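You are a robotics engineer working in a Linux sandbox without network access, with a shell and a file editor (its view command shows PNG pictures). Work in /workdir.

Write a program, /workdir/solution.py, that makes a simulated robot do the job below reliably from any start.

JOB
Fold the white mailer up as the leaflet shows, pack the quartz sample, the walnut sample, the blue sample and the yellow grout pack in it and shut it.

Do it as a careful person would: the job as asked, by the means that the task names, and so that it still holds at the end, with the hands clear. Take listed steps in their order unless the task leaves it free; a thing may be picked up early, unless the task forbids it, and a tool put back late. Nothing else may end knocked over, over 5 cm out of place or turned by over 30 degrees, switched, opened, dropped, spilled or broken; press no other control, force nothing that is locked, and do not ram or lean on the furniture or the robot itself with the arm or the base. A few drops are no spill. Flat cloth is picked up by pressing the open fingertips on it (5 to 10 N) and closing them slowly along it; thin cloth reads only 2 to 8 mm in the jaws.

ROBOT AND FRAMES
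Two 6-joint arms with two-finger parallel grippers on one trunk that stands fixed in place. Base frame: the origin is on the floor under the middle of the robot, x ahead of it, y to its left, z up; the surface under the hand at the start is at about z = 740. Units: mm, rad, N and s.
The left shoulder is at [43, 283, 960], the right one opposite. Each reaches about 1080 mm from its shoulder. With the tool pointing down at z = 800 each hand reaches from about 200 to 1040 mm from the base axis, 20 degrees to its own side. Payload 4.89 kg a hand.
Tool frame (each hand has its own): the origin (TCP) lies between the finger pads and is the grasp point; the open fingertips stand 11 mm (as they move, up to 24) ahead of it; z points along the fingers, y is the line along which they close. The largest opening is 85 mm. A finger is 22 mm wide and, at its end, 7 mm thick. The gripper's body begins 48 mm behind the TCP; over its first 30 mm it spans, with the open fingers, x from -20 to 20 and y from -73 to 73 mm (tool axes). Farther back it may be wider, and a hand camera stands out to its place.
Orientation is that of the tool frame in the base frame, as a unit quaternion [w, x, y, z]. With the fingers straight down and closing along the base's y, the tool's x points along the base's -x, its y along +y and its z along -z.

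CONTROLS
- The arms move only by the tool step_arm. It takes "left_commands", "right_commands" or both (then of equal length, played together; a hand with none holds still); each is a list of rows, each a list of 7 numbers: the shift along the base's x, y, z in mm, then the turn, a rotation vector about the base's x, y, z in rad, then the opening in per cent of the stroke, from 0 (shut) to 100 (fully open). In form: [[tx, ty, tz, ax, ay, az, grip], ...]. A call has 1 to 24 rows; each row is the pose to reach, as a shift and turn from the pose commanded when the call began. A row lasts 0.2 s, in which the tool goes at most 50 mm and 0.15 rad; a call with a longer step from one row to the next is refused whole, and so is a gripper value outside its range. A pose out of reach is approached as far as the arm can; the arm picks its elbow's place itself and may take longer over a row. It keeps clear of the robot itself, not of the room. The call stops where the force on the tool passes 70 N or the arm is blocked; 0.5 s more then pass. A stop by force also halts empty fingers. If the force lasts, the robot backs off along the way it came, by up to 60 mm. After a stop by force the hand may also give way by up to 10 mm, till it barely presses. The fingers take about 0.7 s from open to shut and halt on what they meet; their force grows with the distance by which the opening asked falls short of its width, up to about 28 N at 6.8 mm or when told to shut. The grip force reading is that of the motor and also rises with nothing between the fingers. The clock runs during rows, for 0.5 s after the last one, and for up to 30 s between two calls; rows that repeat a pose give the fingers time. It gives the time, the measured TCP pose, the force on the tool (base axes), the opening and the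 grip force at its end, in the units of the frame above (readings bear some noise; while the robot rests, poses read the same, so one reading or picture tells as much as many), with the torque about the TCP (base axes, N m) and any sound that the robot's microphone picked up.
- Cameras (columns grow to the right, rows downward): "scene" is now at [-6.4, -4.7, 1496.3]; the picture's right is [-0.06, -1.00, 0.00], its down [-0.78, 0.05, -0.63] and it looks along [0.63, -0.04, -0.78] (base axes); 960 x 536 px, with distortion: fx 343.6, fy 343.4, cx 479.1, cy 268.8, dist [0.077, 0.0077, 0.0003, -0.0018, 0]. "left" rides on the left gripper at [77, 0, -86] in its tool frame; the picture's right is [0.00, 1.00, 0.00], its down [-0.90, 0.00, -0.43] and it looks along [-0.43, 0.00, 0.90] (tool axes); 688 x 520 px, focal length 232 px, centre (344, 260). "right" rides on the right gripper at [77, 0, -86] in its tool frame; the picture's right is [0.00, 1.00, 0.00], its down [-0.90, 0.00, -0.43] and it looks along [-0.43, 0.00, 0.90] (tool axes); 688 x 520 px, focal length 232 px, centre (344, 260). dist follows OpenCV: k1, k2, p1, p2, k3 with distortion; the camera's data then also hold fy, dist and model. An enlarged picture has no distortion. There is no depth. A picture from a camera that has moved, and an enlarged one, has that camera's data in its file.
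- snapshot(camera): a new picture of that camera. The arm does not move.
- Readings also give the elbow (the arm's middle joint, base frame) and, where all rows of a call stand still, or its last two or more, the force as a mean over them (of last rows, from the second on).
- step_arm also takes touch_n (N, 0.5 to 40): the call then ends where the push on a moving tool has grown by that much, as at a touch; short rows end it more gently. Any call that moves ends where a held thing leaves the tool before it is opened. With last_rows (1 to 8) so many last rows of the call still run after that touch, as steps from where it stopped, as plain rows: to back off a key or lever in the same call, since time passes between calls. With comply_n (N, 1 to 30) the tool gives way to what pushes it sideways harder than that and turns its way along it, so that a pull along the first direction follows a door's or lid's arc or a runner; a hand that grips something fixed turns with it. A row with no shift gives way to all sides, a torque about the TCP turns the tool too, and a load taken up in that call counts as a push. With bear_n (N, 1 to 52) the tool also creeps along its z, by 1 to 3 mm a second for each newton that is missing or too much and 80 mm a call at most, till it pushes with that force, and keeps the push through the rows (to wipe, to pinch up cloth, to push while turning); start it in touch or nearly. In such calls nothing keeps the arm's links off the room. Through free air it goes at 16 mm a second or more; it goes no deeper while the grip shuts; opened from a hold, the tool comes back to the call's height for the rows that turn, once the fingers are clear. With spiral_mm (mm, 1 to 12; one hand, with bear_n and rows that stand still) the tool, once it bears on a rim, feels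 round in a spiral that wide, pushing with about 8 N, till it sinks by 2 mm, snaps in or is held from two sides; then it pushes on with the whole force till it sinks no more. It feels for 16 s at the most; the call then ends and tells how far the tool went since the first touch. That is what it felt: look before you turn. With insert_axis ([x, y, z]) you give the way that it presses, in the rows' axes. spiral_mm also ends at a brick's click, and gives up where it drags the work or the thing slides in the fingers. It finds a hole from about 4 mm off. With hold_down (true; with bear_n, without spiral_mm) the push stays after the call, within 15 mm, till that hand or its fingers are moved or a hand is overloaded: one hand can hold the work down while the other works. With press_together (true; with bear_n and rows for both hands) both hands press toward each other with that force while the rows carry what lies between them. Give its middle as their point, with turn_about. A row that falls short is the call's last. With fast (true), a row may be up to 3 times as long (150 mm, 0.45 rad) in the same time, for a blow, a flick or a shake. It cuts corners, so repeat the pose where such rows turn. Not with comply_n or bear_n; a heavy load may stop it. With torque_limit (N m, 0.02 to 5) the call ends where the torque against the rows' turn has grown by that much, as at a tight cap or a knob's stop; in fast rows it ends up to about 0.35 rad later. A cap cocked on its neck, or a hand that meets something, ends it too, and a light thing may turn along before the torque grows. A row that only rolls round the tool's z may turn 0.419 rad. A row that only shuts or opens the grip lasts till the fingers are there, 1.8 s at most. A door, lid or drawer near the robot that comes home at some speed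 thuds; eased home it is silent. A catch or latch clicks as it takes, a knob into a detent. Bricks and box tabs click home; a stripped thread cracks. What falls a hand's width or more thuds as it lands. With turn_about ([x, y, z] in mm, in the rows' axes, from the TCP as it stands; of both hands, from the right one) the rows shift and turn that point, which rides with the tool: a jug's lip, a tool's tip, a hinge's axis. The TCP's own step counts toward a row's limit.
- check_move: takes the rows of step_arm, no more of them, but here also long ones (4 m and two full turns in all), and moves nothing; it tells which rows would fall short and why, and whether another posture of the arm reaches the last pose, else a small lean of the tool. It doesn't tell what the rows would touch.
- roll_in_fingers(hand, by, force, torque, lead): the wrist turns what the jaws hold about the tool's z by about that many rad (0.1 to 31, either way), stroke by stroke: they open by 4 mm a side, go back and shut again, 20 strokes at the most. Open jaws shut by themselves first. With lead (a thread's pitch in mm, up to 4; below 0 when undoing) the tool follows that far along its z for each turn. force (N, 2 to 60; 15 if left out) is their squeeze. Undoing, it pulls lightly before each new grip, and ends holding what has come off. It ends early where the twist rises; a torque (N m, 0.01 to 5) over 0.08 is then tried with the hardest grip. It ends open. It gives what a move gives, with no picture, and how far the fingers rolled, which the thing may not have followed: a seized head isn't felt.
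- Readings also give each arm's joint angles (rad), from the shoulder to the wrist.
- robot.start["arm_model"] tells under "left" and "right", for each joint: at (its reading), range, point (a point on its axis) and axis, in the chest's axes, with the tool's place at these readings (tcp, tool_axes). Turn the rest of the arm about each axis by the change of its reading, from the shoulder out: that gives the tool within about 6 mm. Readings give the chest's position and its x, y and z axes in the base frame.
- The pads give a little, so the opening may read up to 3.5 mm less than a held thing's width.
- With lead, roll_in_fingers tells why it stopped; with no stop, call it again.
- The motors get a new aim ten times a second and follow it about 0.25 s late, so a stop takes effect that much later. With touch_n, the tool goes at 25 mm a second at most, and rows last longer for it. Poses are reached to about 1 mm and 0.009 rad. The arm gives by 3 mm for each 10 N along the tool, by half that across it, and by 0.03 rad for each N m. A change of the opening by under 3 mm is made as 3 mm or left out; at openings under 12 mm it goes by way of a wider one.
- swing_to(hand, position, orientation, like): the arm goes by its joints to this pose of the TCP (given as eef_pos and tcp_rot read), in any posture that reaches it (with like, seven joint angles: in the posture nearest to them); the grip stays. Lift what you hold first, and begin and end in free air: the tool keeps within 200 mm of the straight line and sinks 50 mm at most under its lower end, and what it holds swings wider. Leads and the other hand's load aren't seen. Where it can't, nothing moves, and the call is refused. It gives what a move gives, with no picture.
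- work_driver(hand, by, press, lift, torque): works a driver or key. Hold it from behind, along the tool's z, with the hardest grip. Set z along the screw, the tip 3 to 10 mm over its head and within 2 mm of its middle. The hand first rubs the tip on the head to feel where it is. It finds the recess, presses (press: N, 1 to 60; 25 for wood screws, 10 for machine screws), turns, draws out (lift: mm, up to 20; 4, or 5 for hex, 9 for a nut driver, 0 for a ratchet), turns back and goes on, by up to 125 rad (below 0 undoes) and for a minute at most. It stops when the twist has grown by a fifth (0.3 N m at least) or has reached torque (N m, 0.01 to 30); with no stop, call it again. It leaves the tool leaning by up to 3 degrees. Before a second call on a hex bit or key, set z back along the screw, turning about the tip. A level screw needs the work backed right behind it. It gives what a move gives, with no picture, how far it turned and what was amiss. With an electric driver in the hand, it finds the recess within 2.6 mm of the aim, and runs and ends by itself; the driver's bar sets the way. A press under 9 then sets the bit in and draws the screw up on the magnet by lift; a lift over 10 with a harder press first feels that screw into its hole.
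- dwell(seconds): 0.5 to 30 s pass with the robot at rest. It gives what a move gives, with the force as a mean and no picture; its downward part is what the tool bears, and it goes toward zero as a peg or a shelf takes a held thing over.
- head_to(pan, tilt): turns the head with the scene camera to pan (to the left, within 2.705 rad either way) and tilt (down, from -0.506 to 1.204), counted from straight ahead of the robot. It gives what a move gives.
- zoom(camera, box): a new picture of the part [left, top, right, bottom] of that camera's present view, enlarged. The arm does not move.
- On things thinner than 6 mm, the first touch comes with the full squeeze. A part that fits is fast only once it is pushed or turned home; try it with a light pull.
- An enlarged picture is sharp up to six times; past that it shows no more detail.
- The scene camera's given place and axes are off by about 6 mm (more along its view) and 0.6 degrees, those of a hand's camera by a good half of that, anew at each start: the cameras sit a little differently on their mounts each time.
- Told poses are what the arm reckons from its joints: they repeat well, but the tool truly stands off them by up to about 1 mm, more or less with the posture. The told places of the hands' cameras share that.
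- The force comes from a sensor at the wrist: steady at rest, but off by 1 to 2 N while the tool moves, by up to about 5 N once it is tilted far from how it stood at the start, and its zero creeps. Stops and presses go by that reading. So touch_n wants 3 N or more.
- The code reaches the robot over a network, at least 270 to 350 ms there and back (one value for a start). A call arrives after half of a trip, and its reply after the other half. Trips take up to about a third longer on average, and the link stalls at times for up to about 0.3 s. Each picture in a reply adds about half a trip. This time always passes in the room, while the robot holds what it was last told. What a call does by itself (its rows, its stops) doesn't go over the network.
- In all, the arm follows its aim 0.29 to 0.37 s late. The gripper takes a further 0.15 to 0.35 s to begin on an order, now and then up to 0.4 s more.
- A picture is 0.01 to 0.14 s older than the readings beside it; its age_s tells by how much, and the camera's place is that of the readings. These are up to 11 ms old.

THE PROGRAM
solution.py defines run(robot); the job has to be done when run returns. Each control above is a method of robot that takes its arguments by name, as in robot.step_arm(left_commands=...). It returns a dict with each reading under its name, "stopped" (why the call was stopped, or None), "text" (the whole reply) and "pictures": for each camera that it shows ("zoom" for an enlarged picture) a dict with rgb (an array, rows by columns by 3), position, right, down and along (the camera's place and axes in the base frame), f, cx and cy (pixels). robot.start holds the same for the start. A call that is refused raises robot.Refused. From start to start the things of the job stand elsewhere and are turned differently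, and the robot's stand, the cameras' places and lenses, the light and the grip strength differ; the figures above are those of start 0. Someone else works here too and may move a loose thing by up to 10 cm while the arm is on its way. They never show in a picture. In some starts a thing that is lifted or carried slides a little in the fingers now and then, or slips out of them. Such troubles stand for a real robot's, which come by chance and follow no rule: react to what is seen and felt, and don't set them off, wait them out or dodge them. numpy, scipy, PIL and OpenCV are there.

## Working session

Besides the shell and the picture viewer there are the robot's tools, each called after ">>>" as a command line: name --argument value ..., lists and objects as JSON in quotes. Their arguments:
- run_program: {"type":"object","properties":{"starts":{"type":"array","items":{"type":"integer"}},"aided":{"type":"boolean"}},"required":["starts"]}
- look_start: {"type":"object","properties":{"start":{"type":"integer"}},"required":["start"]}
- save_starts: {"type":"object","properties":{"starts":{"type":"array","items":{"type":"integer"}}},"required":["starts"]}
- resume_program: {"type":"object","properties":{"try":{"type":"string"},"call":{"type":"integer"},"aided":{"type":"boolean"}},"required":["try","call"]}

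Start 0 reads:
t: 0.0
left_eef_pos: [622.7, 217.2, 991.9]
left_tcp_rot: [0.001, 0.0, 1.0, 0.0]
left_ft_force: [0.0, -0.1, 0.1]
left_moment: [0.02, 0.0, 0.0]
left_width: 85.1
left_grip_force: 0.1
left_joint angles: [0.12, 0.274, 0.0, 1.649, 1.925, 1.571, 0.12]
left_elbow: [173.1, 399.0, 1368.9]
right_eef_pos: [628.7, -303.1, 1028.5]
right_tcp_rot: [0.0, 0.0, 1.0, 0.0]
right_ft_force: [0.2, -0.2, -0.1]
right_moment: [0.02, 0.02, 0.0]
right_width: 85.1
right_grip_force: 0.1
right_joint angles: [-0.03, 0.208, 0.0, 1.635, 1.845, 1.571, -0.03]
right_elbow: [148.1, -415.9, 1376.0]
chest position: [0.1, -0.1, 960.0]
chest axes: [[1.0, -0.0002, 0.0], [0.0002, 1.0, 0.0], [0.0, 0.0, 1.0]]
head pan, tilt: [-0.059, 0.89]
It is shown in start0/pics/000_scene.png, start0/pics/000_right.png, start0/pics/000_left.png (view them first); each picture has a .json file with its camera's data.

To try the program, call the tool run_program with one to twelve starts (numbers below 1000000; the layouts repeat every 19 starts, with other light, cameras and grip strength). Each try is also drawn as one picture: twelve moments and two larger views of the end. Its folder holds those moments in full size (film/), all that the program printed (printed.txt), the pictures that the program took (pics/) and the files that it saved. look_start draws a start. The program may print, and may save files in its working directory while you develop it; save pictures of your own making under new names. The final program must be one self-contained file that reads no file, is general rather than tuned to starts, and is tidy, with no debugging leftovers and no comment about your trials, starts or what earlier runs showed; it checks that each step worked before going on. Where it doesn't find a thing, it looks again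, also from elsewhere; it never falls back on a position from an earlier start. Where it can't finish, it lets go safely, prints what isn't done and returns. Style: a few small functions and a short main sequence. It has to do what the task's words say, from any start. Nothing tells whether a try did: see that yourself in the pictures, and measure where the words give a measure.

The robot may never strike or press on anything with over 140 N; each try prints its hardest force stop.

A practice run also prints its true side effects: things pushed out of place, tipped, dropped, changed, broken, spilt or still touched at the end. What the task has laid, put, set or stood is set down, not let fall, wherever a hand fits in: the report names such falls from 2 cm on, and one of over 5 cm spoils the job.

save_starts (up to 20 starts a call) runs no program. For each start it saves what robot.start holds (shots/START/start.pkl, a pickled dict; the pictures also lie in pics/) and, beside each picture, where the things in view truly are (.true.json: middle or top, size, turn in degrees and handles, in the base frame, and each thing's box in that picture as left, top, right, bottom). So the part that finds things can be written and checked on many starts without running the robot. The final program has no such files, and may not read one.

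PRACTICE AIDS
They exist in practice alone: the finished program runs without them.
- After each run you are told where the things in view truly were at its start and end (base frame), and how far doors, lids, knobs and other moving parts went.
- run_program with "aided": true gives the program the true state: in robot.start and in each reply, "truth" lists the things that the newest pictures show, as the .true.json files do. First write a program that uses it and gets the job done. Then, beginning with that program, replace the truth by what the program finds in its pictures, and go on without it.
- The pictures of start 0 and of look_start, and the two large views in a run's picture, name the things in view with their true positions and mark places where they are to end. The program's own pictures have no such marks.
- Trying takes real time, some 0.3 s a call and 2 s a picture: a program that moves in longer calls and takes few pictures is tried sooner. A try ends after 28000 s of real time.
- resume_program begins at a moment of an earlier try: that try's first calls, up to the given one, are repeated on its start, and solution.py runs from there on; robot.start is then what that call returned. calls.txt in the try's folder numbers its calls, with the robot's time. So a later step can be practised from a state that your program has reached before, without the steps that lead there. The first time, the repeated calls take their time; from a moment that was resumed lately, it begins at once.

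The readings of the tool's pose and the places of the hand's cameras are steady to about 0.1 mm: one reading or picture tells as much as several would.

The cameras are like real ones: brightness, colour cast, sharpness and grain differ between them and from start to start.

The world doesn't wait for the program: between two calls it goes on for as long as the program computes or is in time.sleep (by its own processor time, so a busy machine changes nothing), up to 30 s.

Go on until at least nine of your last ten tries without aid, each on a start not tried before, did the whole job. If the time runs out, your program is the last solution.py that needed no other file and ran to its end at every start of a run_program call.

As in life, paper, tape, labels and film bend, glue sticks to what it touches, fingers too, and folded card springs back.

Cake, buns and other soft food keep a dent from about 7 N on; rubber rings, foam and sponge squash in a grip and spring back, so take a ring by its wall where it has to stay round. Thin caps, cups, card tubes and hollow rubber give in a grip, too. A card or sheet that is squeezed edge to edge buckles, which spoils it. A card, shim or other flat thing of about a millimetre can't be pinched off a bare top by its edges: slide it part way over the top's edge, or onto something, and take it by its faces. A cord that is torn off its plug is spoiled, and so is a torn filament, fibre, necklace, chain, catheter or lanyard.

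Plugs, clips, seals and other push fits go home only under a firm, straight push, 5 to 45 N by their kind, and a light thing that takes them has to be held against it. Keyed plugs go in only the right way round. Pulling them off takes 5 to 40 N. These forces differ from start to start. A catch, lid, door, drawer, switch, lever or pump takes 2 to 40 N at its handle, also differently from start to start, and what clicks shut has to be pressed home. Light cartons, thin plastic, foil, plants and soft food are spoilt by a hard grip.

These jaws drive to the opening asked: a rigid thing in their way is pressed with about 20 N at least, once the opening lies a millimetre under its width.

```bash
cd /workdir; ls -laR . | head -50; cat start0/pics/*.json; nproc; free -g; python3 --version
```

```text
.:
total 16
drwxr-xr-x  4 agent agent 4096 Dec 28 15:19 .
drwxr-xr-x 22 root  root  4096 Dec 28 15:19 ..
drwxr-xr-x  2 agent agent 4096 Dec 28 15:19 pics
drwxr-xr-x  3 agent agent 4096 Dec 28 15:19 start0

./pics:
total 8
drwxr-xr-x 2 agent agent 4096 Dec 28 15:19 .
drwxr-xr-x 4 agent agent 4096 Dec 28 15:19 ..

./start0:
total 12
drwxr-xr-x 3 agent agent 4096 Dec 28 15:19 .
drwxr-xr-x 4 agent agent 4096 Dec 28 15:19 ..
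drwxr-xr-x 2 agent agent 4096 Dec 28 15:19 pics

./start0/pics:
total 1724
drwxr-xr-x 2 agent agent   4096 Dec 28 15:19 .
drwxr-xr-x 3 agent agent   4096 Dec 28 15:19 ..
-rw-r--r-- 1 agent agent    190 Jan  1  1970 000_left.json
-rw-r--r-- 1 agent agent 540720 Jan  1  1970 000_left.png
-rw-r--r-- 1 agent agent    192 Jan  1  1970 000_right.json
-rw-r--r-- 1 agent agent 475854 Jan  1  1970 000_right.png
-rw-r--r-- 1 agent agent    272 Jan  1  1970 000_scene.json
-rw-r--r-- 1 agent agent 718970 Jan  1  1970 000_scene.png
{"position": [545.8, 216.3, 1078.0], "right": [0.0, 1.0, -0.0011], "down": [0.9025, 0.0004, 0.4306], "along": [0.4306, -0.001, -0.9025], "f": 232.0, "cx": 344.0, "cy": 260.0, "age_s": 0.028}{"position": [552.8, -303.8, 1114.3], "right": [0.0, 1.0, -0.0009], "down": [0.9024, 0.0004, 0.4309], "along": [0.4309, -0.0008, -0.9024], "f": 232.0, "cx": 344.0, "cy": 260.0, "age_s": 0.048}{"position": [-6.4, -4.7, 1496.3], "right": [-0.0595, -0.9982, 0.0], "down": [-0.7753, 0.0462, -0.6299], "along": [0.6287, -0.0375, -0.7767], "f": 343.6, "cx": 479.1, "cy": 268.8, "fy": 343.4, "dist": [0.077, 0.0077, 0.0003, -0.0018, 0], "model": "radial", "age_s": 0.032}2
               total        used        free      shared  buff/cache   available
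Mem:               3           0           3           0           0           3
Swap:              0           0           0
Python 3.13.15
```

View /workdir/start0/pics/000_scene.png

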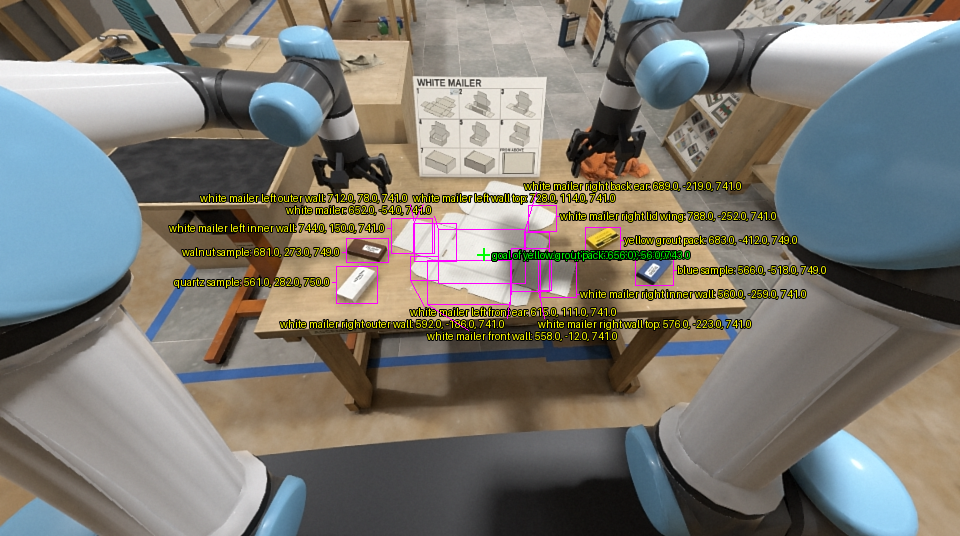

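View /workdir/start0/pics/000_right.png

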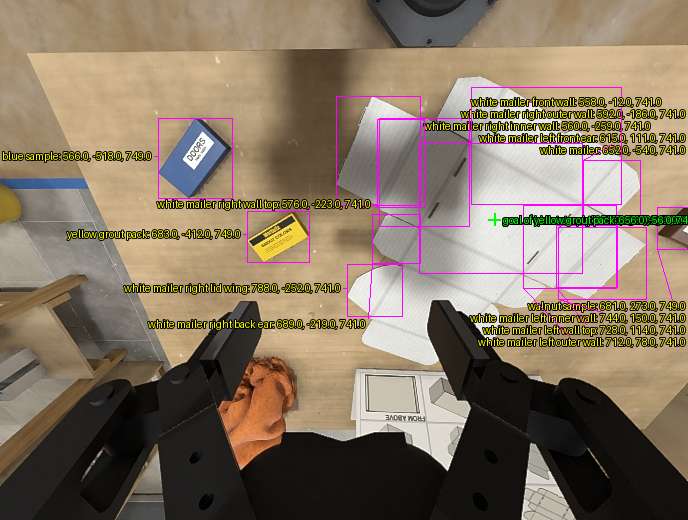

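View /workdir/start0/pics/000_left.png

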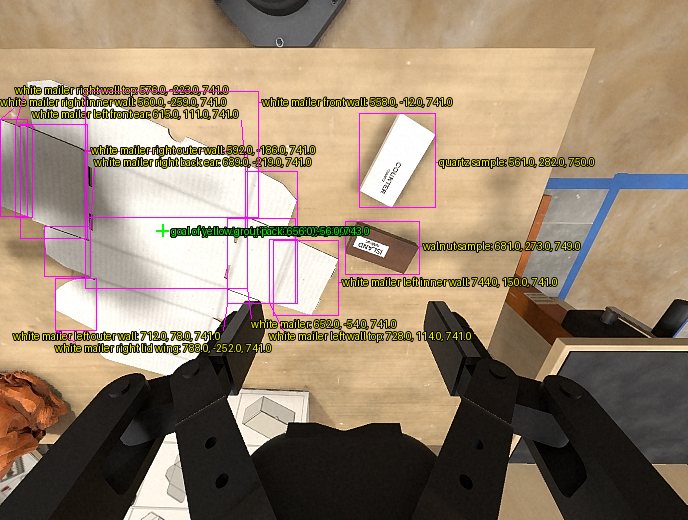

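>>> save_starts --starts '[0,1,2,3,4,5,6,7,8,9,10,11,12,13,14,15,16,17,18]'

```text
shots/0: start.pkl, pics/000_scene.true.json, pics/000_right.true.json, pics/000_left.true.json
shots/1: start.pkl, pics/000_scene.true.json, pics/000_right.true.json, pics/000_left.true.json
shots/2: start.pkl, pics/000_scene.true.json, pics/000_right.true.json, pics/000_left.true.json
shots/3: start.pkl, pics/000_scene.true.json, pics/000_right.true.json, pics/000_left.true.json
shots/4: start.pkl, pics/000_scene.true.json, pics/000_right.true.json, pics/000_left.true.json
shots/5: start.pkl, pics/000_scene.true.json, pics/000_right.true.json, pics/000_left.true.json
shots/6: start.pkl, pics/000_scene.true.json, pics/000_right.true.json, pics/000_left.true.json
shots/7: start.pkl, pics/000_scene.true.json, pics/000_right.true.json, pics/000_left.true.json
shots/8: start.pkl, pics/000_scene.true.json, pics/000_right.true.json, pics/000_left.true.json
shots/9: start.pkl, pics/000_scene.true.json, pics/000_right.true.json, pics/000_left.true.json
shots/10: start.pkl, pics/000_scene.true.json, pics/000_right.true.json, pics/000_left.true.json
shots/11: start.pkl, pics/000_scene.true.json, pics/000_right.true.json, pics/000_left.true.json
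shots/12: start.pkl, pics/000_scene.true.json, pics/000_right.true.json, pics/000_left.true.json
shots/13: start.pkl, pics/000_scene.true.json, pics/000_right.true.json, pics/000_left.true.json
shots/14: start.pkl, pics/000_scene.true.json, pics/000_right.true.json, pics/000_left.true.json
shots/15: start.pkl, pics/000_scene.true.json, pics/000_right.true.json, pics/000_left.true.json
shots/16: start.pkl, pics/000_scene.true.json, pics/000_right.true.json, pics/000_left.true.json
shots/17: start.pkl, pics/000_scene.true.json, pics/000_right.true.json, pics/000_left.true.json
shots/18: start.pkl, pics/000_scene.true.json, pics/000_right.true.json, pics/000_left.true.json
```

```bash
cd /workdir; cat > solution.py <<'EOF'
import numpy as np
from PIL import Image
def run(robot):
    print(robot.start.keys())
    print(robot.start['text'])
    print(robot.start['arm_model'])
    print(robot.start.get('truth'))
    r = robot.zoom(camera='scene', box=[405,68,555,185])
    print(r.keys(), r['text'])
    r = robot.zoom(camera='scene', box=[412,84,504,124])
    r = robot.zoom(camera='scene', box=[412,114,504,154])
    r = robot.zoom(camera='scene', box=[460,84,550,154])
    r = robot.zoom(camera='scene', box=[412,140,550,180])
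    r = robot.zoom(camera='scene', box=[380,170,600,320])
EOF
```

```text
(no output)
```

>>> run_program --starts '[0]' --aided true

```text
start 0: the program ran to its end; ended at 4 s after 6 calls; force stops 0; side effects: none; picture: runs/002_start0/film.png
truly, at the start (base frame, mm): white mailer middle [652.0, -54.0, 741.0], turned -114.0 degrees; quartz sample middle [561.0, 282.0, 750.0], turned -27.0 degrees; white mailer inside top [656.0, -56.0, 743.0], turned -114.0 degrees; walnut sample middle [681.0, 273.0, 749.0], turned -111.0 degrees; blue sample middle [566.0, -518.0, 749.0], turned 132.0 degrees; yellow grout pack middle [683.0, -412.0, 749.0], turned 119.0 degrees; white mailer left front ear middle [615.0, 111.0, 741.0], turned to -0.0 degrees (shut 90.0, open 0.0); white mailer left inner wall middle [744.0, 150.0, 741.0], turned to 0.0 degrees (shut 90.0, open 0.0); white mailer left wall top middle [728.0, 114.0, 741.0], turned to 0.0 degrees (shut 90.0, open 0.0); white mailer right inner wall middle [560.0, -259.0, 741.0], turned to 0.0 degrees (shut 90.0, open 0.0); white mailer left outer wall middle [712.0, 78.0, 741.0], turned to -0.0 degrees (shut 90.0, open 0.0); white mailer right wall top middle [576.0, -223.0, 741.0], turned to 0.0 degrees (shut 90.0, open 0.0); white mailer right back ear middle [689.0, -219.0, 741.0], turned to 0.0 degrees (shut 90.0, open 0.0); white mailer right outer wall middle [592.0, -186.0, 741.0], turned to -0.0 degrees (shut 90.0, open 0.0); white mailer right lid wing middle [788.0, -252.0, 741.0], turned to 0.0 degrees (shut 90.0, open 0.0); white mailer front wall middle [558.0, -12.0, 741.0], turned to 0.0 degrees (shut 90.0, open 0.0)
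truly, at the end (base frame, mm): white mailer middle [652.0, -54.0, 741.0], turned -114.0 degrees; quartz sample middle [561.0, 282.0, 750.0], turned -27.0 degrees; white mailer inside top [656.0, -56.0, 743.0], turned -114.0 degrees; walnut sample middle [681.0, 273.0, 749.0], turned -111.0 degrees; blue sample middle [566.0, -518.0, 749.0], turned 132.0 degrees; yellow grout pack middle [683.0, -412.0, 749.0], turned 119.0 degrees; white mailer left front ear middle [615.0, 111.0, 741.0], turned to -0.0 degrees (shut 90.0, open 0.0); white mailer left inner wall middle [744.0, 150.0, 741.0], turned to 0.0 degrees (shut 90.0, open 0.0); white mailer left wall top middle [728.0, 114.0, 741.0], turned to 0.0 degrees (shut 90.0, open 0.0); white mailer right inner wall middle [560.0, -259.0, 741.0], turned to 0.0 degrees (shut 90.0, open 0.0); white mailer left outer wall middle [712.0, 78.0, 741.0], turned to -0.0 degrees (shut 90.0, open 0.0); white mailer right wall top middle [576.0, -223.0, 741.0], turned to 0.0 degrees (shut 90.0, open 0.0); white mailer right back ear middle [689.0, -219.0, 741.0], turned to 0.0 degrees (shut 90.0, open 0.0); white mailer right outer wall middle [592.0, -186.0, 741.0], turned to -0.0 degrees (shut 90.0, open 0.0); white mailer right lid wing middle [788.0, -252.0, 741.0], turned to 0.0 degrees (shut 90.0, open 0.0); white mailer front wall middle [558.0, -12.0, 741.0], turned to 0.0 degrees (shut 90.0, open 0.0)
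truly, parts that move: white mailer left front ear turns from 90 (shut) to 0 (open) degrees: -0 at the start, -0 to -0 on the way, -0 at the end; white mailer left inner wall turns from 90 (shut) to 0 (open) degrees: 0 at the start, 0 to 0 on the way, 0 at the end; white mailer left wall top turns from 90 (shut) to 0 (open) degrees: 0 at the start, 0 to 0 on the way, 0 at the end; white mailer right inner wall turns from 90 (shut) to 0 (open) degrees: 0 at the start, 0 to 0 on the way, 0 at the end; white mailer left outer wall turns from 90 (shut) to 0 (open) degrees: -0 at the start, -0 to -0 on the way, -0 at the end; white mailer right wall top turns from 90 (shut) to 0 (open) degrees: 0 at the start, 0 to 0 on the way, 0 at the end; white mailer right back ear turns from 90 (shut) to 0 (open) degrees: 0 at the start, 0 to 0 on the way, 0 at the end; white mailer right outer wall turns from 90 (shut) to 0 (open) degrees: -0 at the start, -0 to -0 on the way, -0 at the end
': [566.0, -518.0, 749.0], 'size': [100.0, 50.0, 18.0], 'yaw': 132.0, 'tilt': 0, 'foot_top_z': [740.0, 758.0]}, {'name': 'yellow grout pack', 'centre': [683.0, -412.0, 749.0], 'size': [90.0, 45.0, 18.0], 'yaw': 119.0, 'tilt': 0, 'foot_top_z': [740.0, 758.0]}, {'name': 'white mailer left front ear', 'centre': [615.0, 111.0, 741.0], 'handles': [[628.0, 131.0, 741.0]], 'moves': 'turns', 'axis': [0.91, -0.41, 0.0], 'pivot': [601.0, 84.0, 741.0], 'now': -0.0, 'shut_open': [90.0, 0.0]}, {'name': 'white mailer left inner wall', 'centre': [744.0, 150.0, 741.0], 'handles': [[756.0, 176.0, 741.0]], 'moves': 'turns', 'axis': [0.91, -0.41, 0.0], 'pivot': [729.0, 117.0, 741.0], 'now': 0.0, 'shut_open': [90.0, 0.0]}, {'name': 'white mailer left wall top', 'centre': [728.0, 114.0, 741.0], 'moves': 'turns', 'axis':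 [0.91, -0.41, 0.0], 'pivot': [727.0, 111.0, 741.0], 'now': 0.0, 'shut_open': [90.0, 0.0]}, {'name': 'white mailer right inner wall', 'centre': [560.0, -259.0, 741.0], 'handles': [[548.0, -284.0, 741.0]], 'moves': 'turns', 'axis': [-0.91, 0.41, 0.0], 'pivot': [575.0, -226.0, 741.0], 'now': 0.0, 'shut_open': [90.0, 0.0]}, {'name': 'white mailer left outer wall', 'centre': [712.0, 78.0, 741.0], 'moves': 'turns', 'axis': [0.91, -0.41, 0.0], 'pivot': [697.0, 45.0, 741.0], 'now': -0.0, 'shut_open': [90.0, 0.0]}, {'name': 'white mailer right wall top', 'centre': [576.0, -223.0, 741.0], 'moves': 'turns', 'axis': [-0.91, 0.41, 0.0], 'pivot': [578.0, -219.0, 741.0], 'now': 0.0, 'shut_open': [90.0, 0.0]}, {'name': 'white mailer right back ear', 'centre': [689.0, -219.0, 741.0], 'handles': [[676.0, -240.0, 741.0]], 'moves': 'turns', 'axis': [-0.91, 0.41, 0.0], 'pivot': [703.0, -192.0, 741.0], 'now': 0.0, 'shut_open': [90.0, 0.0]}, {'name': 'white mailer right outer wall', 'centre': [592.0, -186.0, 741.0], 'moves': 'turns', 'axis': [-0.91, 0.41, 0.0], 'pivot': [608.0, -153.0, 741.0], 'now': -0.0, 'shut_open': [90.0, 0.0]}, {'name': 'white mailer right lid wing', 'centre': [788.0, -252.0, 741.0], 'handles': [[788.0, -284.0, 741.0]], 'moves': 'turns', 'axis': [-0.91, 0.41, 0.0], 'pivot': [797.0, -226.0, 741.0], 'now': 0.0, 'shut_open': [90.0, 0.0]}, {'name': 'white mailer front wall', 'centre': [558.0, -12.0, 741.0], 'moves': 'turns', 'axis': [0.41, 0.91, 0.0], 'pivot': [591.0, -27.0, 741.0], 'now': 0.0, 'shut_open': [90.0, 0.0]}]
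dict_keys(['stopped', 'text', '4.77 times; it has an f, cx and cy of its own', 'truth', 'pictures']) 4.77 times; it has an f, cx and cy of its own
```

```bash
cd /workdir; ls -R runs | head -50; cat runs/002_start0/printed.txt | cut -c1-3000; cat runs/002_start0/calls.txt; cat shots/0/pics/000_scene.true.json
```

```text
runs:
002_start0

runs/002_start0:
calls.txt
film
film.png
pics
printed.txt
solution.py

runs/002_start0/film:
00_0s.png
01_0s.png
02_0s.png
03_0s.png
04_0s.png
05_0s.png
06_4s.png
07_4s.png
08_4s.png
09_4s.png
10_4s.png
11_4s.png

runs/002_start0/pics:
000_left.json
000_left.png
000_right.json
000_right.png
000_scene.json
000_scene.png
001_zoom.json
001_zoom.png
002_zoom.json
002_zoom.png
003_zoom.json
003_zoom.png
004_zoom.json
004_zoom.png
005_zoom.json
005_zoom.png
006_zoom.json
006_zoom.png
dict_keys(['stopped', 'text', 't', 'left_eef_pos', 'left_tcp_rot', 'left_ft_force', 'left_moment', 'left_width', 'left_grip_force', 'left_joint angles', 'left_elbow', 'right_eef_pos', 'right_tcp_rot', 'right_ft_force', 'right_moment', 'right_width', 'right_grip_force', 'right_joint angles', 'right_elbow', 'chest position', 'chest axes', 'head pan, tilt', 'truth', 'pictures', 'arm_model'])
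t: 0.0
left_eef_pos: [622.7, 217.2, 991.9]
left_tcp_rot: [0.001, 0.0, 1.0, 0.0]
left_ft_force: [0.0, -0.1, 0.1]
left_moment: [0.02, 0.0, 0.0]
left_width: 85.1
left_grip_force: 0.1
left_joint angles: [0.12, 0.274, 0.0, 1.649, 1.925, 1.571, 0.12]
left_elbow: [173.1, 399.0, 1368.9]
right_eef_pos: [628.7, -303.1, 1028.5]
right_tcp_rot: [0.0, 0.0, 1.0, 0.0]
right_ft_force: [0.2, -0.2, -0.1]
right_moment: [0.02, 0.02, 0.0]
right_width: 85.1
right_grip_force: 0.1
right_joint angles: [-0.03, 0.208, 0.0, 1.635, 1.845, 1.571, -0.03]
right_elbow: [148.1, -415.9, 1376.0]
chest position: [0.1, -0.1, 960.0]
chest axes: [[1.0, -0.0002, 0.0], [0.0002, 1.0, 0.0], [0.0, 0.0, 1.0]]
head pan, tilt: [-0.059, 0.89]
{'left': {'at': [0.1199, 0.27367, 0.00017, 1.65003, 1.92457, 1.5708, 0.11956], 'range': [[-2.96706, 2.96706], [-1.65806, 1.95477], [0.0, 0.0], [0.03491, 2.86234], [-1.15192, 4.76475], [-2.96706, 2.96706], [-3.05433, 3.05433]], 'point': [[60.0, 420.0, 0.0], [43.5, 283.0, 0.0], [43.5, 283.0, 0.0], [173.2, 399.3, 409.2], [538.4, 355.3, 273.7], [523.2, 229.2, 273.7], [622.6, 217.3, 173.8]], 'axis': [[0.0, 0.0, -1.0], [0.1196, 0.9928, 0.0], [0.0, 0.0, 0.0], [0.1196, 0.9928, 0.0], [-0.1196, -0.9928, 0.0], [0.9928, -0.1196, 0.0009], [-0.0009, 0.0, 1.0]], 'slides': [False, False, False, False, False, False, False], 'tcp': [622.7, 217.3, 31.8], 'tool_axes': [[-1.0, 0.0002, -0.0009], [0.0002, 1.0, 0.0], [0.0009, 0.0, -1.0]]}, 'right': {'at': [-0.02985, 0.20769, 0.0, 1.63572, 1.84394, 1.57062, -0.0295], 'range': [[-2.96706, 2.96706], [-1.65806, 1.95477], [0.0, 0.0], [0.03491, 2.86234], [-1.15192, 4.76475], [-2.96706, 2.96706], [-3.05433, 3.05433]], 'point': [[60.0, -420.0, 0.0], [64.1, -282.1, 0.0], [64.1, -282.1, 0.0], [147.8, -415.6, 415.9], [525.2, -426.9, 310.3], [529.0, -300.0, 310.3], [629.0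, -302.9, 210.4]], 'axis': [[0.0, 0.0, 1.0], [0.0299, 0.9996, 0.0], [0.0, 0.0, 0.0], [0.0299, 0.9996, 0.0], [-0.0299, -0.9996, 0.0], [-0.9996, 0.0299, -0.0006], [0.0006, 0.0001, -1.0]], 'slides': [False, False, False, False, False, False, False], 'tcp': [629.1, -302.9, 68.4], 'tool_axes': [[-1.0, 0.0004, -0.0006], [0.0004, 1.0, 0.0001], [0.0006, 0.0001, -1.0]]}}
[{'name': 'white mailer', 'centre': [652.0, -54.0, 741.0], 'size': [216.0, 133.0, 3.0], 'yaw': -114.0, 'tilt': 0, 'foot_top_z': [740.0, 743.0]}, {'name': 'quartz sample', 'centre': [561.0, 282.0, 750.0], 'size': [100.0, 50.0, 20.0], 'yaw': -27.0, 'tilt': 0, 'foot_top_z': [740.0, 760.0]}, {'name': 'white mailer inside', 'top': [656.0, -56.0, 743.0], 'size': [172.0, 106.0], 'yaw': -114.0}, {'name': 'walnut sample', 'centre': [681.0, 273.0, 749.0], 'size': [100.0, 50.0, 19.0], 'yaw': -111.0, 'tilt': 0, 'foot_top_z': [740.0, 759.0]}, {'name': 'blue sample', 'centre': [566.0, -518.0, 749.0], 'size': [100.0, 50.0, 18.0], 'yaw': 132.0, 'tilt': 0, 'foot_top_z': [740.0, 758.0]}, {'name': 'yellow grout pack', 'centre': [683.0, -412.0, 749.0], 'size': [90.0, 45.0, 18.0], 'yaw': 119.0, 'tilt': 0, 'foot_top_z': [740.0, 758.0]}, {'name': 'white mailer left front ear', 'centre': [615.0, 111.0, 741.0], 'handles': [[628.0, 131.0, 741.0]], 'moves': 'turns', 'axis': [0.91, -0.41, 0.0], 'pivot': [601.0, 84.0, 741.0], 'now': -0.0, 'shut_open': [90.0, 0.0]}, {'name': 'white mailer left inner wall', 'centre': [744.0, 150.0, 741.0], 'handles': [[756.0, 176.0, 741.0]], 'moves': 'turns', 'axis': [0.91, -0.41, 0.0], 'pivot': [729.0, 117.0, 741.0], 'now': 0.0, 'shut_open': [90.0, 0.0]}, {'name': 'white mailer left wall top', 'centre': [728.0, 114.0, 741.0], 'moves': 'turns', 'axis': [0.91, -0.41, 0.0], 'pivot': [727.0, 111.0, 741.0], 'now':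 0.0, 'shut_open': [90.0, 0.0]}, {'name': 'white mailer right inner wall', 'centre': [560.0, -259.0, 741.0], 'handles': [[548.0, -284.0, 741.0]], 'moves': 'turns', 'axis': [-0.91, 0.41, 0.0], 'pivot': [575.0, -226.0, 741.0], 'now': 0.0, 'shut_open': [90.0, 0.0]}, {'name': 'white mailer left outer wall', 'centre': [712.0, 78.0, 741.0], 'moves': 'turns', 'axis': [0.91, -0.41, 0.0], 'pivot': [697.0, 45.0, 741.0], 'now': -0.0, 'shut_open': [90.0, 0.0]}, {'name': 'white mailer right wall top', 'centre': [576.0, -223.0, 741.0], 'moves': 'turns', 'axis': [-0.91, 0.41, 0.0], 'pivot': [578.0, -219.0, 741.0], 'now': 0.0, 'shut_open': [90.0, 0.0]}, {'name': 'white mailer right back ear', 'centre': [689.0, -219.0, 741.0], 'handles': [[676.0, -240.0, 741.0]], 'moves': 'turns', 'axis': [-0.91, 0.41, 0.0], 'pivot': [703.0, -192.0, 741.0], 'now': 0.0, 'shut_open': [90.0, 0.0]}, {'name': 'white mailer right outer wall', 'centre': [592.0, -186.0, 741.0], 'moves': 'turns', 'axis': [-0.91, 0.41, 0.0], 'pivot': [608.0, -153.0, 741.0], 'now': -0.0, 'shut_open': [90.0, 0.0]}, {'name': 'white mailer right lid wing', 'centre': [788.0, -252.0, 741.0], 'handles': [[788.0, -284.0, 741.0]], 'moves': 'turns', 'axis': [-0.91, 0.41, 0.0], 'pivot': [797.0, -226.0, 741.0], 'now': 0.0, 'shut_open': [90.0, 0.0]}, {'name': 'white mailer front wall', 'centre': [558.0, -12.0, 741.0], 'moves': 'turns', 'axis': [0.41, 0.91, 0.0], 'pivot': [591.0, -27.0, 741.0], 'now': 0.0, 'shut_open': [90.0, 0.0]}]
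dict_keys(['stopped', 'text', '4.77 times; it has an f, cx and cy of its own', 'truth', 'pictures']) 4.77 times; it has an f, cx and cy of its own
1 0.2 s zoom
2 0.8 s zoom
3 1.4 s zoom
4 1.9 s zoom
5 2.6 s zoom
6 3.1 s zoom
{"time_s": 0.0, "things": [{"name": "white mailer", "centre": [652.0, -54.0, 741.0], "size": [216.0, 133.0, 3.0], "yaw": -114.0, "tilt": 0, "foot_top_z": [740.0, 743.0], "box": [438, 229, 525, 283]}, {"name": "quartz sample", "centre": [561.0, 282.0, 750.0], "size": [100.0, 50.0, 20.0], "yaw": -27.0, "tilt": 0, "foot_top_z": [740.0, 760.0], "box": [336, 266, 377, 303]}, {"name": "white mailer inside", "top": [656.0, -56.0, 743.0], "size": [172.0, 106.0], "yaw": -114.0}, {"name": "walnut sample", "centre": [681.0, 273.0, 749.0], "size": [100.0, 50.0, 19.0], "yaw": -111.0, "tilt": 0, "foot_top_z": [740.0, 759.0], "box": [346, 238, 388, 262]}, {"name": "blue sample", "centre": [566.0, -518.0, 749.0], "size": [100.0, 50.0, 18.0], "yaw": 132.0, "tilt": 0, "foot_top_z": [740.0, 758.0], "box": [635, 252, 673, 285]}, {"name": "yellow grout pack", "centre": [683.0, -412.0, 749.0], "size": [90.0, 45.0, 18.0], "yaw": 119.0, "tilt": 0, "foot_top_z": [740.0, 758.0], "box": [585, 227, 620, 252]}, {"name": "white mailer left front ear", "centre": [615.0, 111.0, 741.0], "handles": [[628.0, 131.0, 741.0]], "moves": "turns", "axis": [0.91, -0.41, 0.0], "pivot": [601.0, 84.0, 741.0], "now": -0.0, "shut_open": [90.0, 0.0], "box": [410, 256, 438, 280]}, {"name": "white mailer left inner wall", "centre": [744.0, 150.0, 741.0], "handles": [[756.0, 176.0, 741.0]], "moves": "turns", "axis": [0.91, -0.41, 0.0], "pivot": [729.0, 117.0, 741.0], "now": 0.0, "shut_open": [90.0, 0.0], "box": [391, 218, 432, 253]}, {"name": "white mailer left wall top", "centre": [728.0, 114.0, 741.0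], "moves": "turns", "axis": [0.91, -0.41, 0.0], "pivot": [727.0, 111.0, 741.0], "now": 0.0, "shut_open": [90.0, 0.0], "box": [413, 223, 434, 253]}, {"name": "white mailer right inner wall", "centre": [560.0, -259.0, 741.0], "handles": [[548.0, -284.0, 741.0]], "moves": "turns", "axis": [-0.91, 0.41, 0.0], "pivot": [575.0, -226.0, 741.0], "now": 0.0, "shut_open": [90.0, 0.0], "box": [540, 256, 576, 297]}, {"name": "white mailer left outer wall", "centre": [712.0, 78.0, 741.0], "moves": "turns", "axis": [0.91, -0.41, 0.0], "pivot": [697.0, 45.0, 741.0], "now": -0.0, "shut_open": [90.0, 0.0], "box": [414, 223, 456, 261]}, {"name": "white mailer right wall top", "centre": [576.0, -223.0, 741.0], "moves": "turns", "axis": [-0.91, 0.41, 0.0], "pivot": [578.0, -219.0, 741.0], "now": 0.0, "shut_open": [90.0, 0.0], "box": [538, 256, 551, 290]}, {"name": "white mailer right back ear", "centre": [689.0, -219.0, 741.0], "handles": [[676.0, -240.0, 741.0]], "moves": "turns", "axis": [-0.91, 0.41, 0.0], "pivot": [703.0, -192.0, 741.0], "now": 0.0, "shut_open": [90.0, 0.0], "box": [524, 232, 549, 253]}, {"name": "white mailer right outer wall", "centre": [592.0, -186.0, 741.0], "moves": "turns", "axis": [-0.91, 0.41, 0.0], "pivot": [608.0, -153.0, 741.0], "now": -0.0, "shut_open": [90.0, 0.0], "box": [511, 248, 549, 291]}, {"name": "white mailer right lid wing", "centre": [788.0, -252.0, 741.0], "handles": [[788.0, -284.0, 741.0]], "moves": "turns", "axis": [-0.91, 0.41, 0.0], "pivot": [797.0, -226.0, 741.0], "now": 0.0, "shut_open": [90.0, 0.0], "box": [528, 205, 556, 231]}, {"name": "white mailer front wall", "centre": [558.0, -12.0, 741.0], "moves": "turns", "axis": [0.41, 0.91, 0.0], "pivot": [591.0, -27.0, 741.0], "now": 0.0, "shut_open": [90.0, 0.0], "box": [427, 260, 510, 304]}]}
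```

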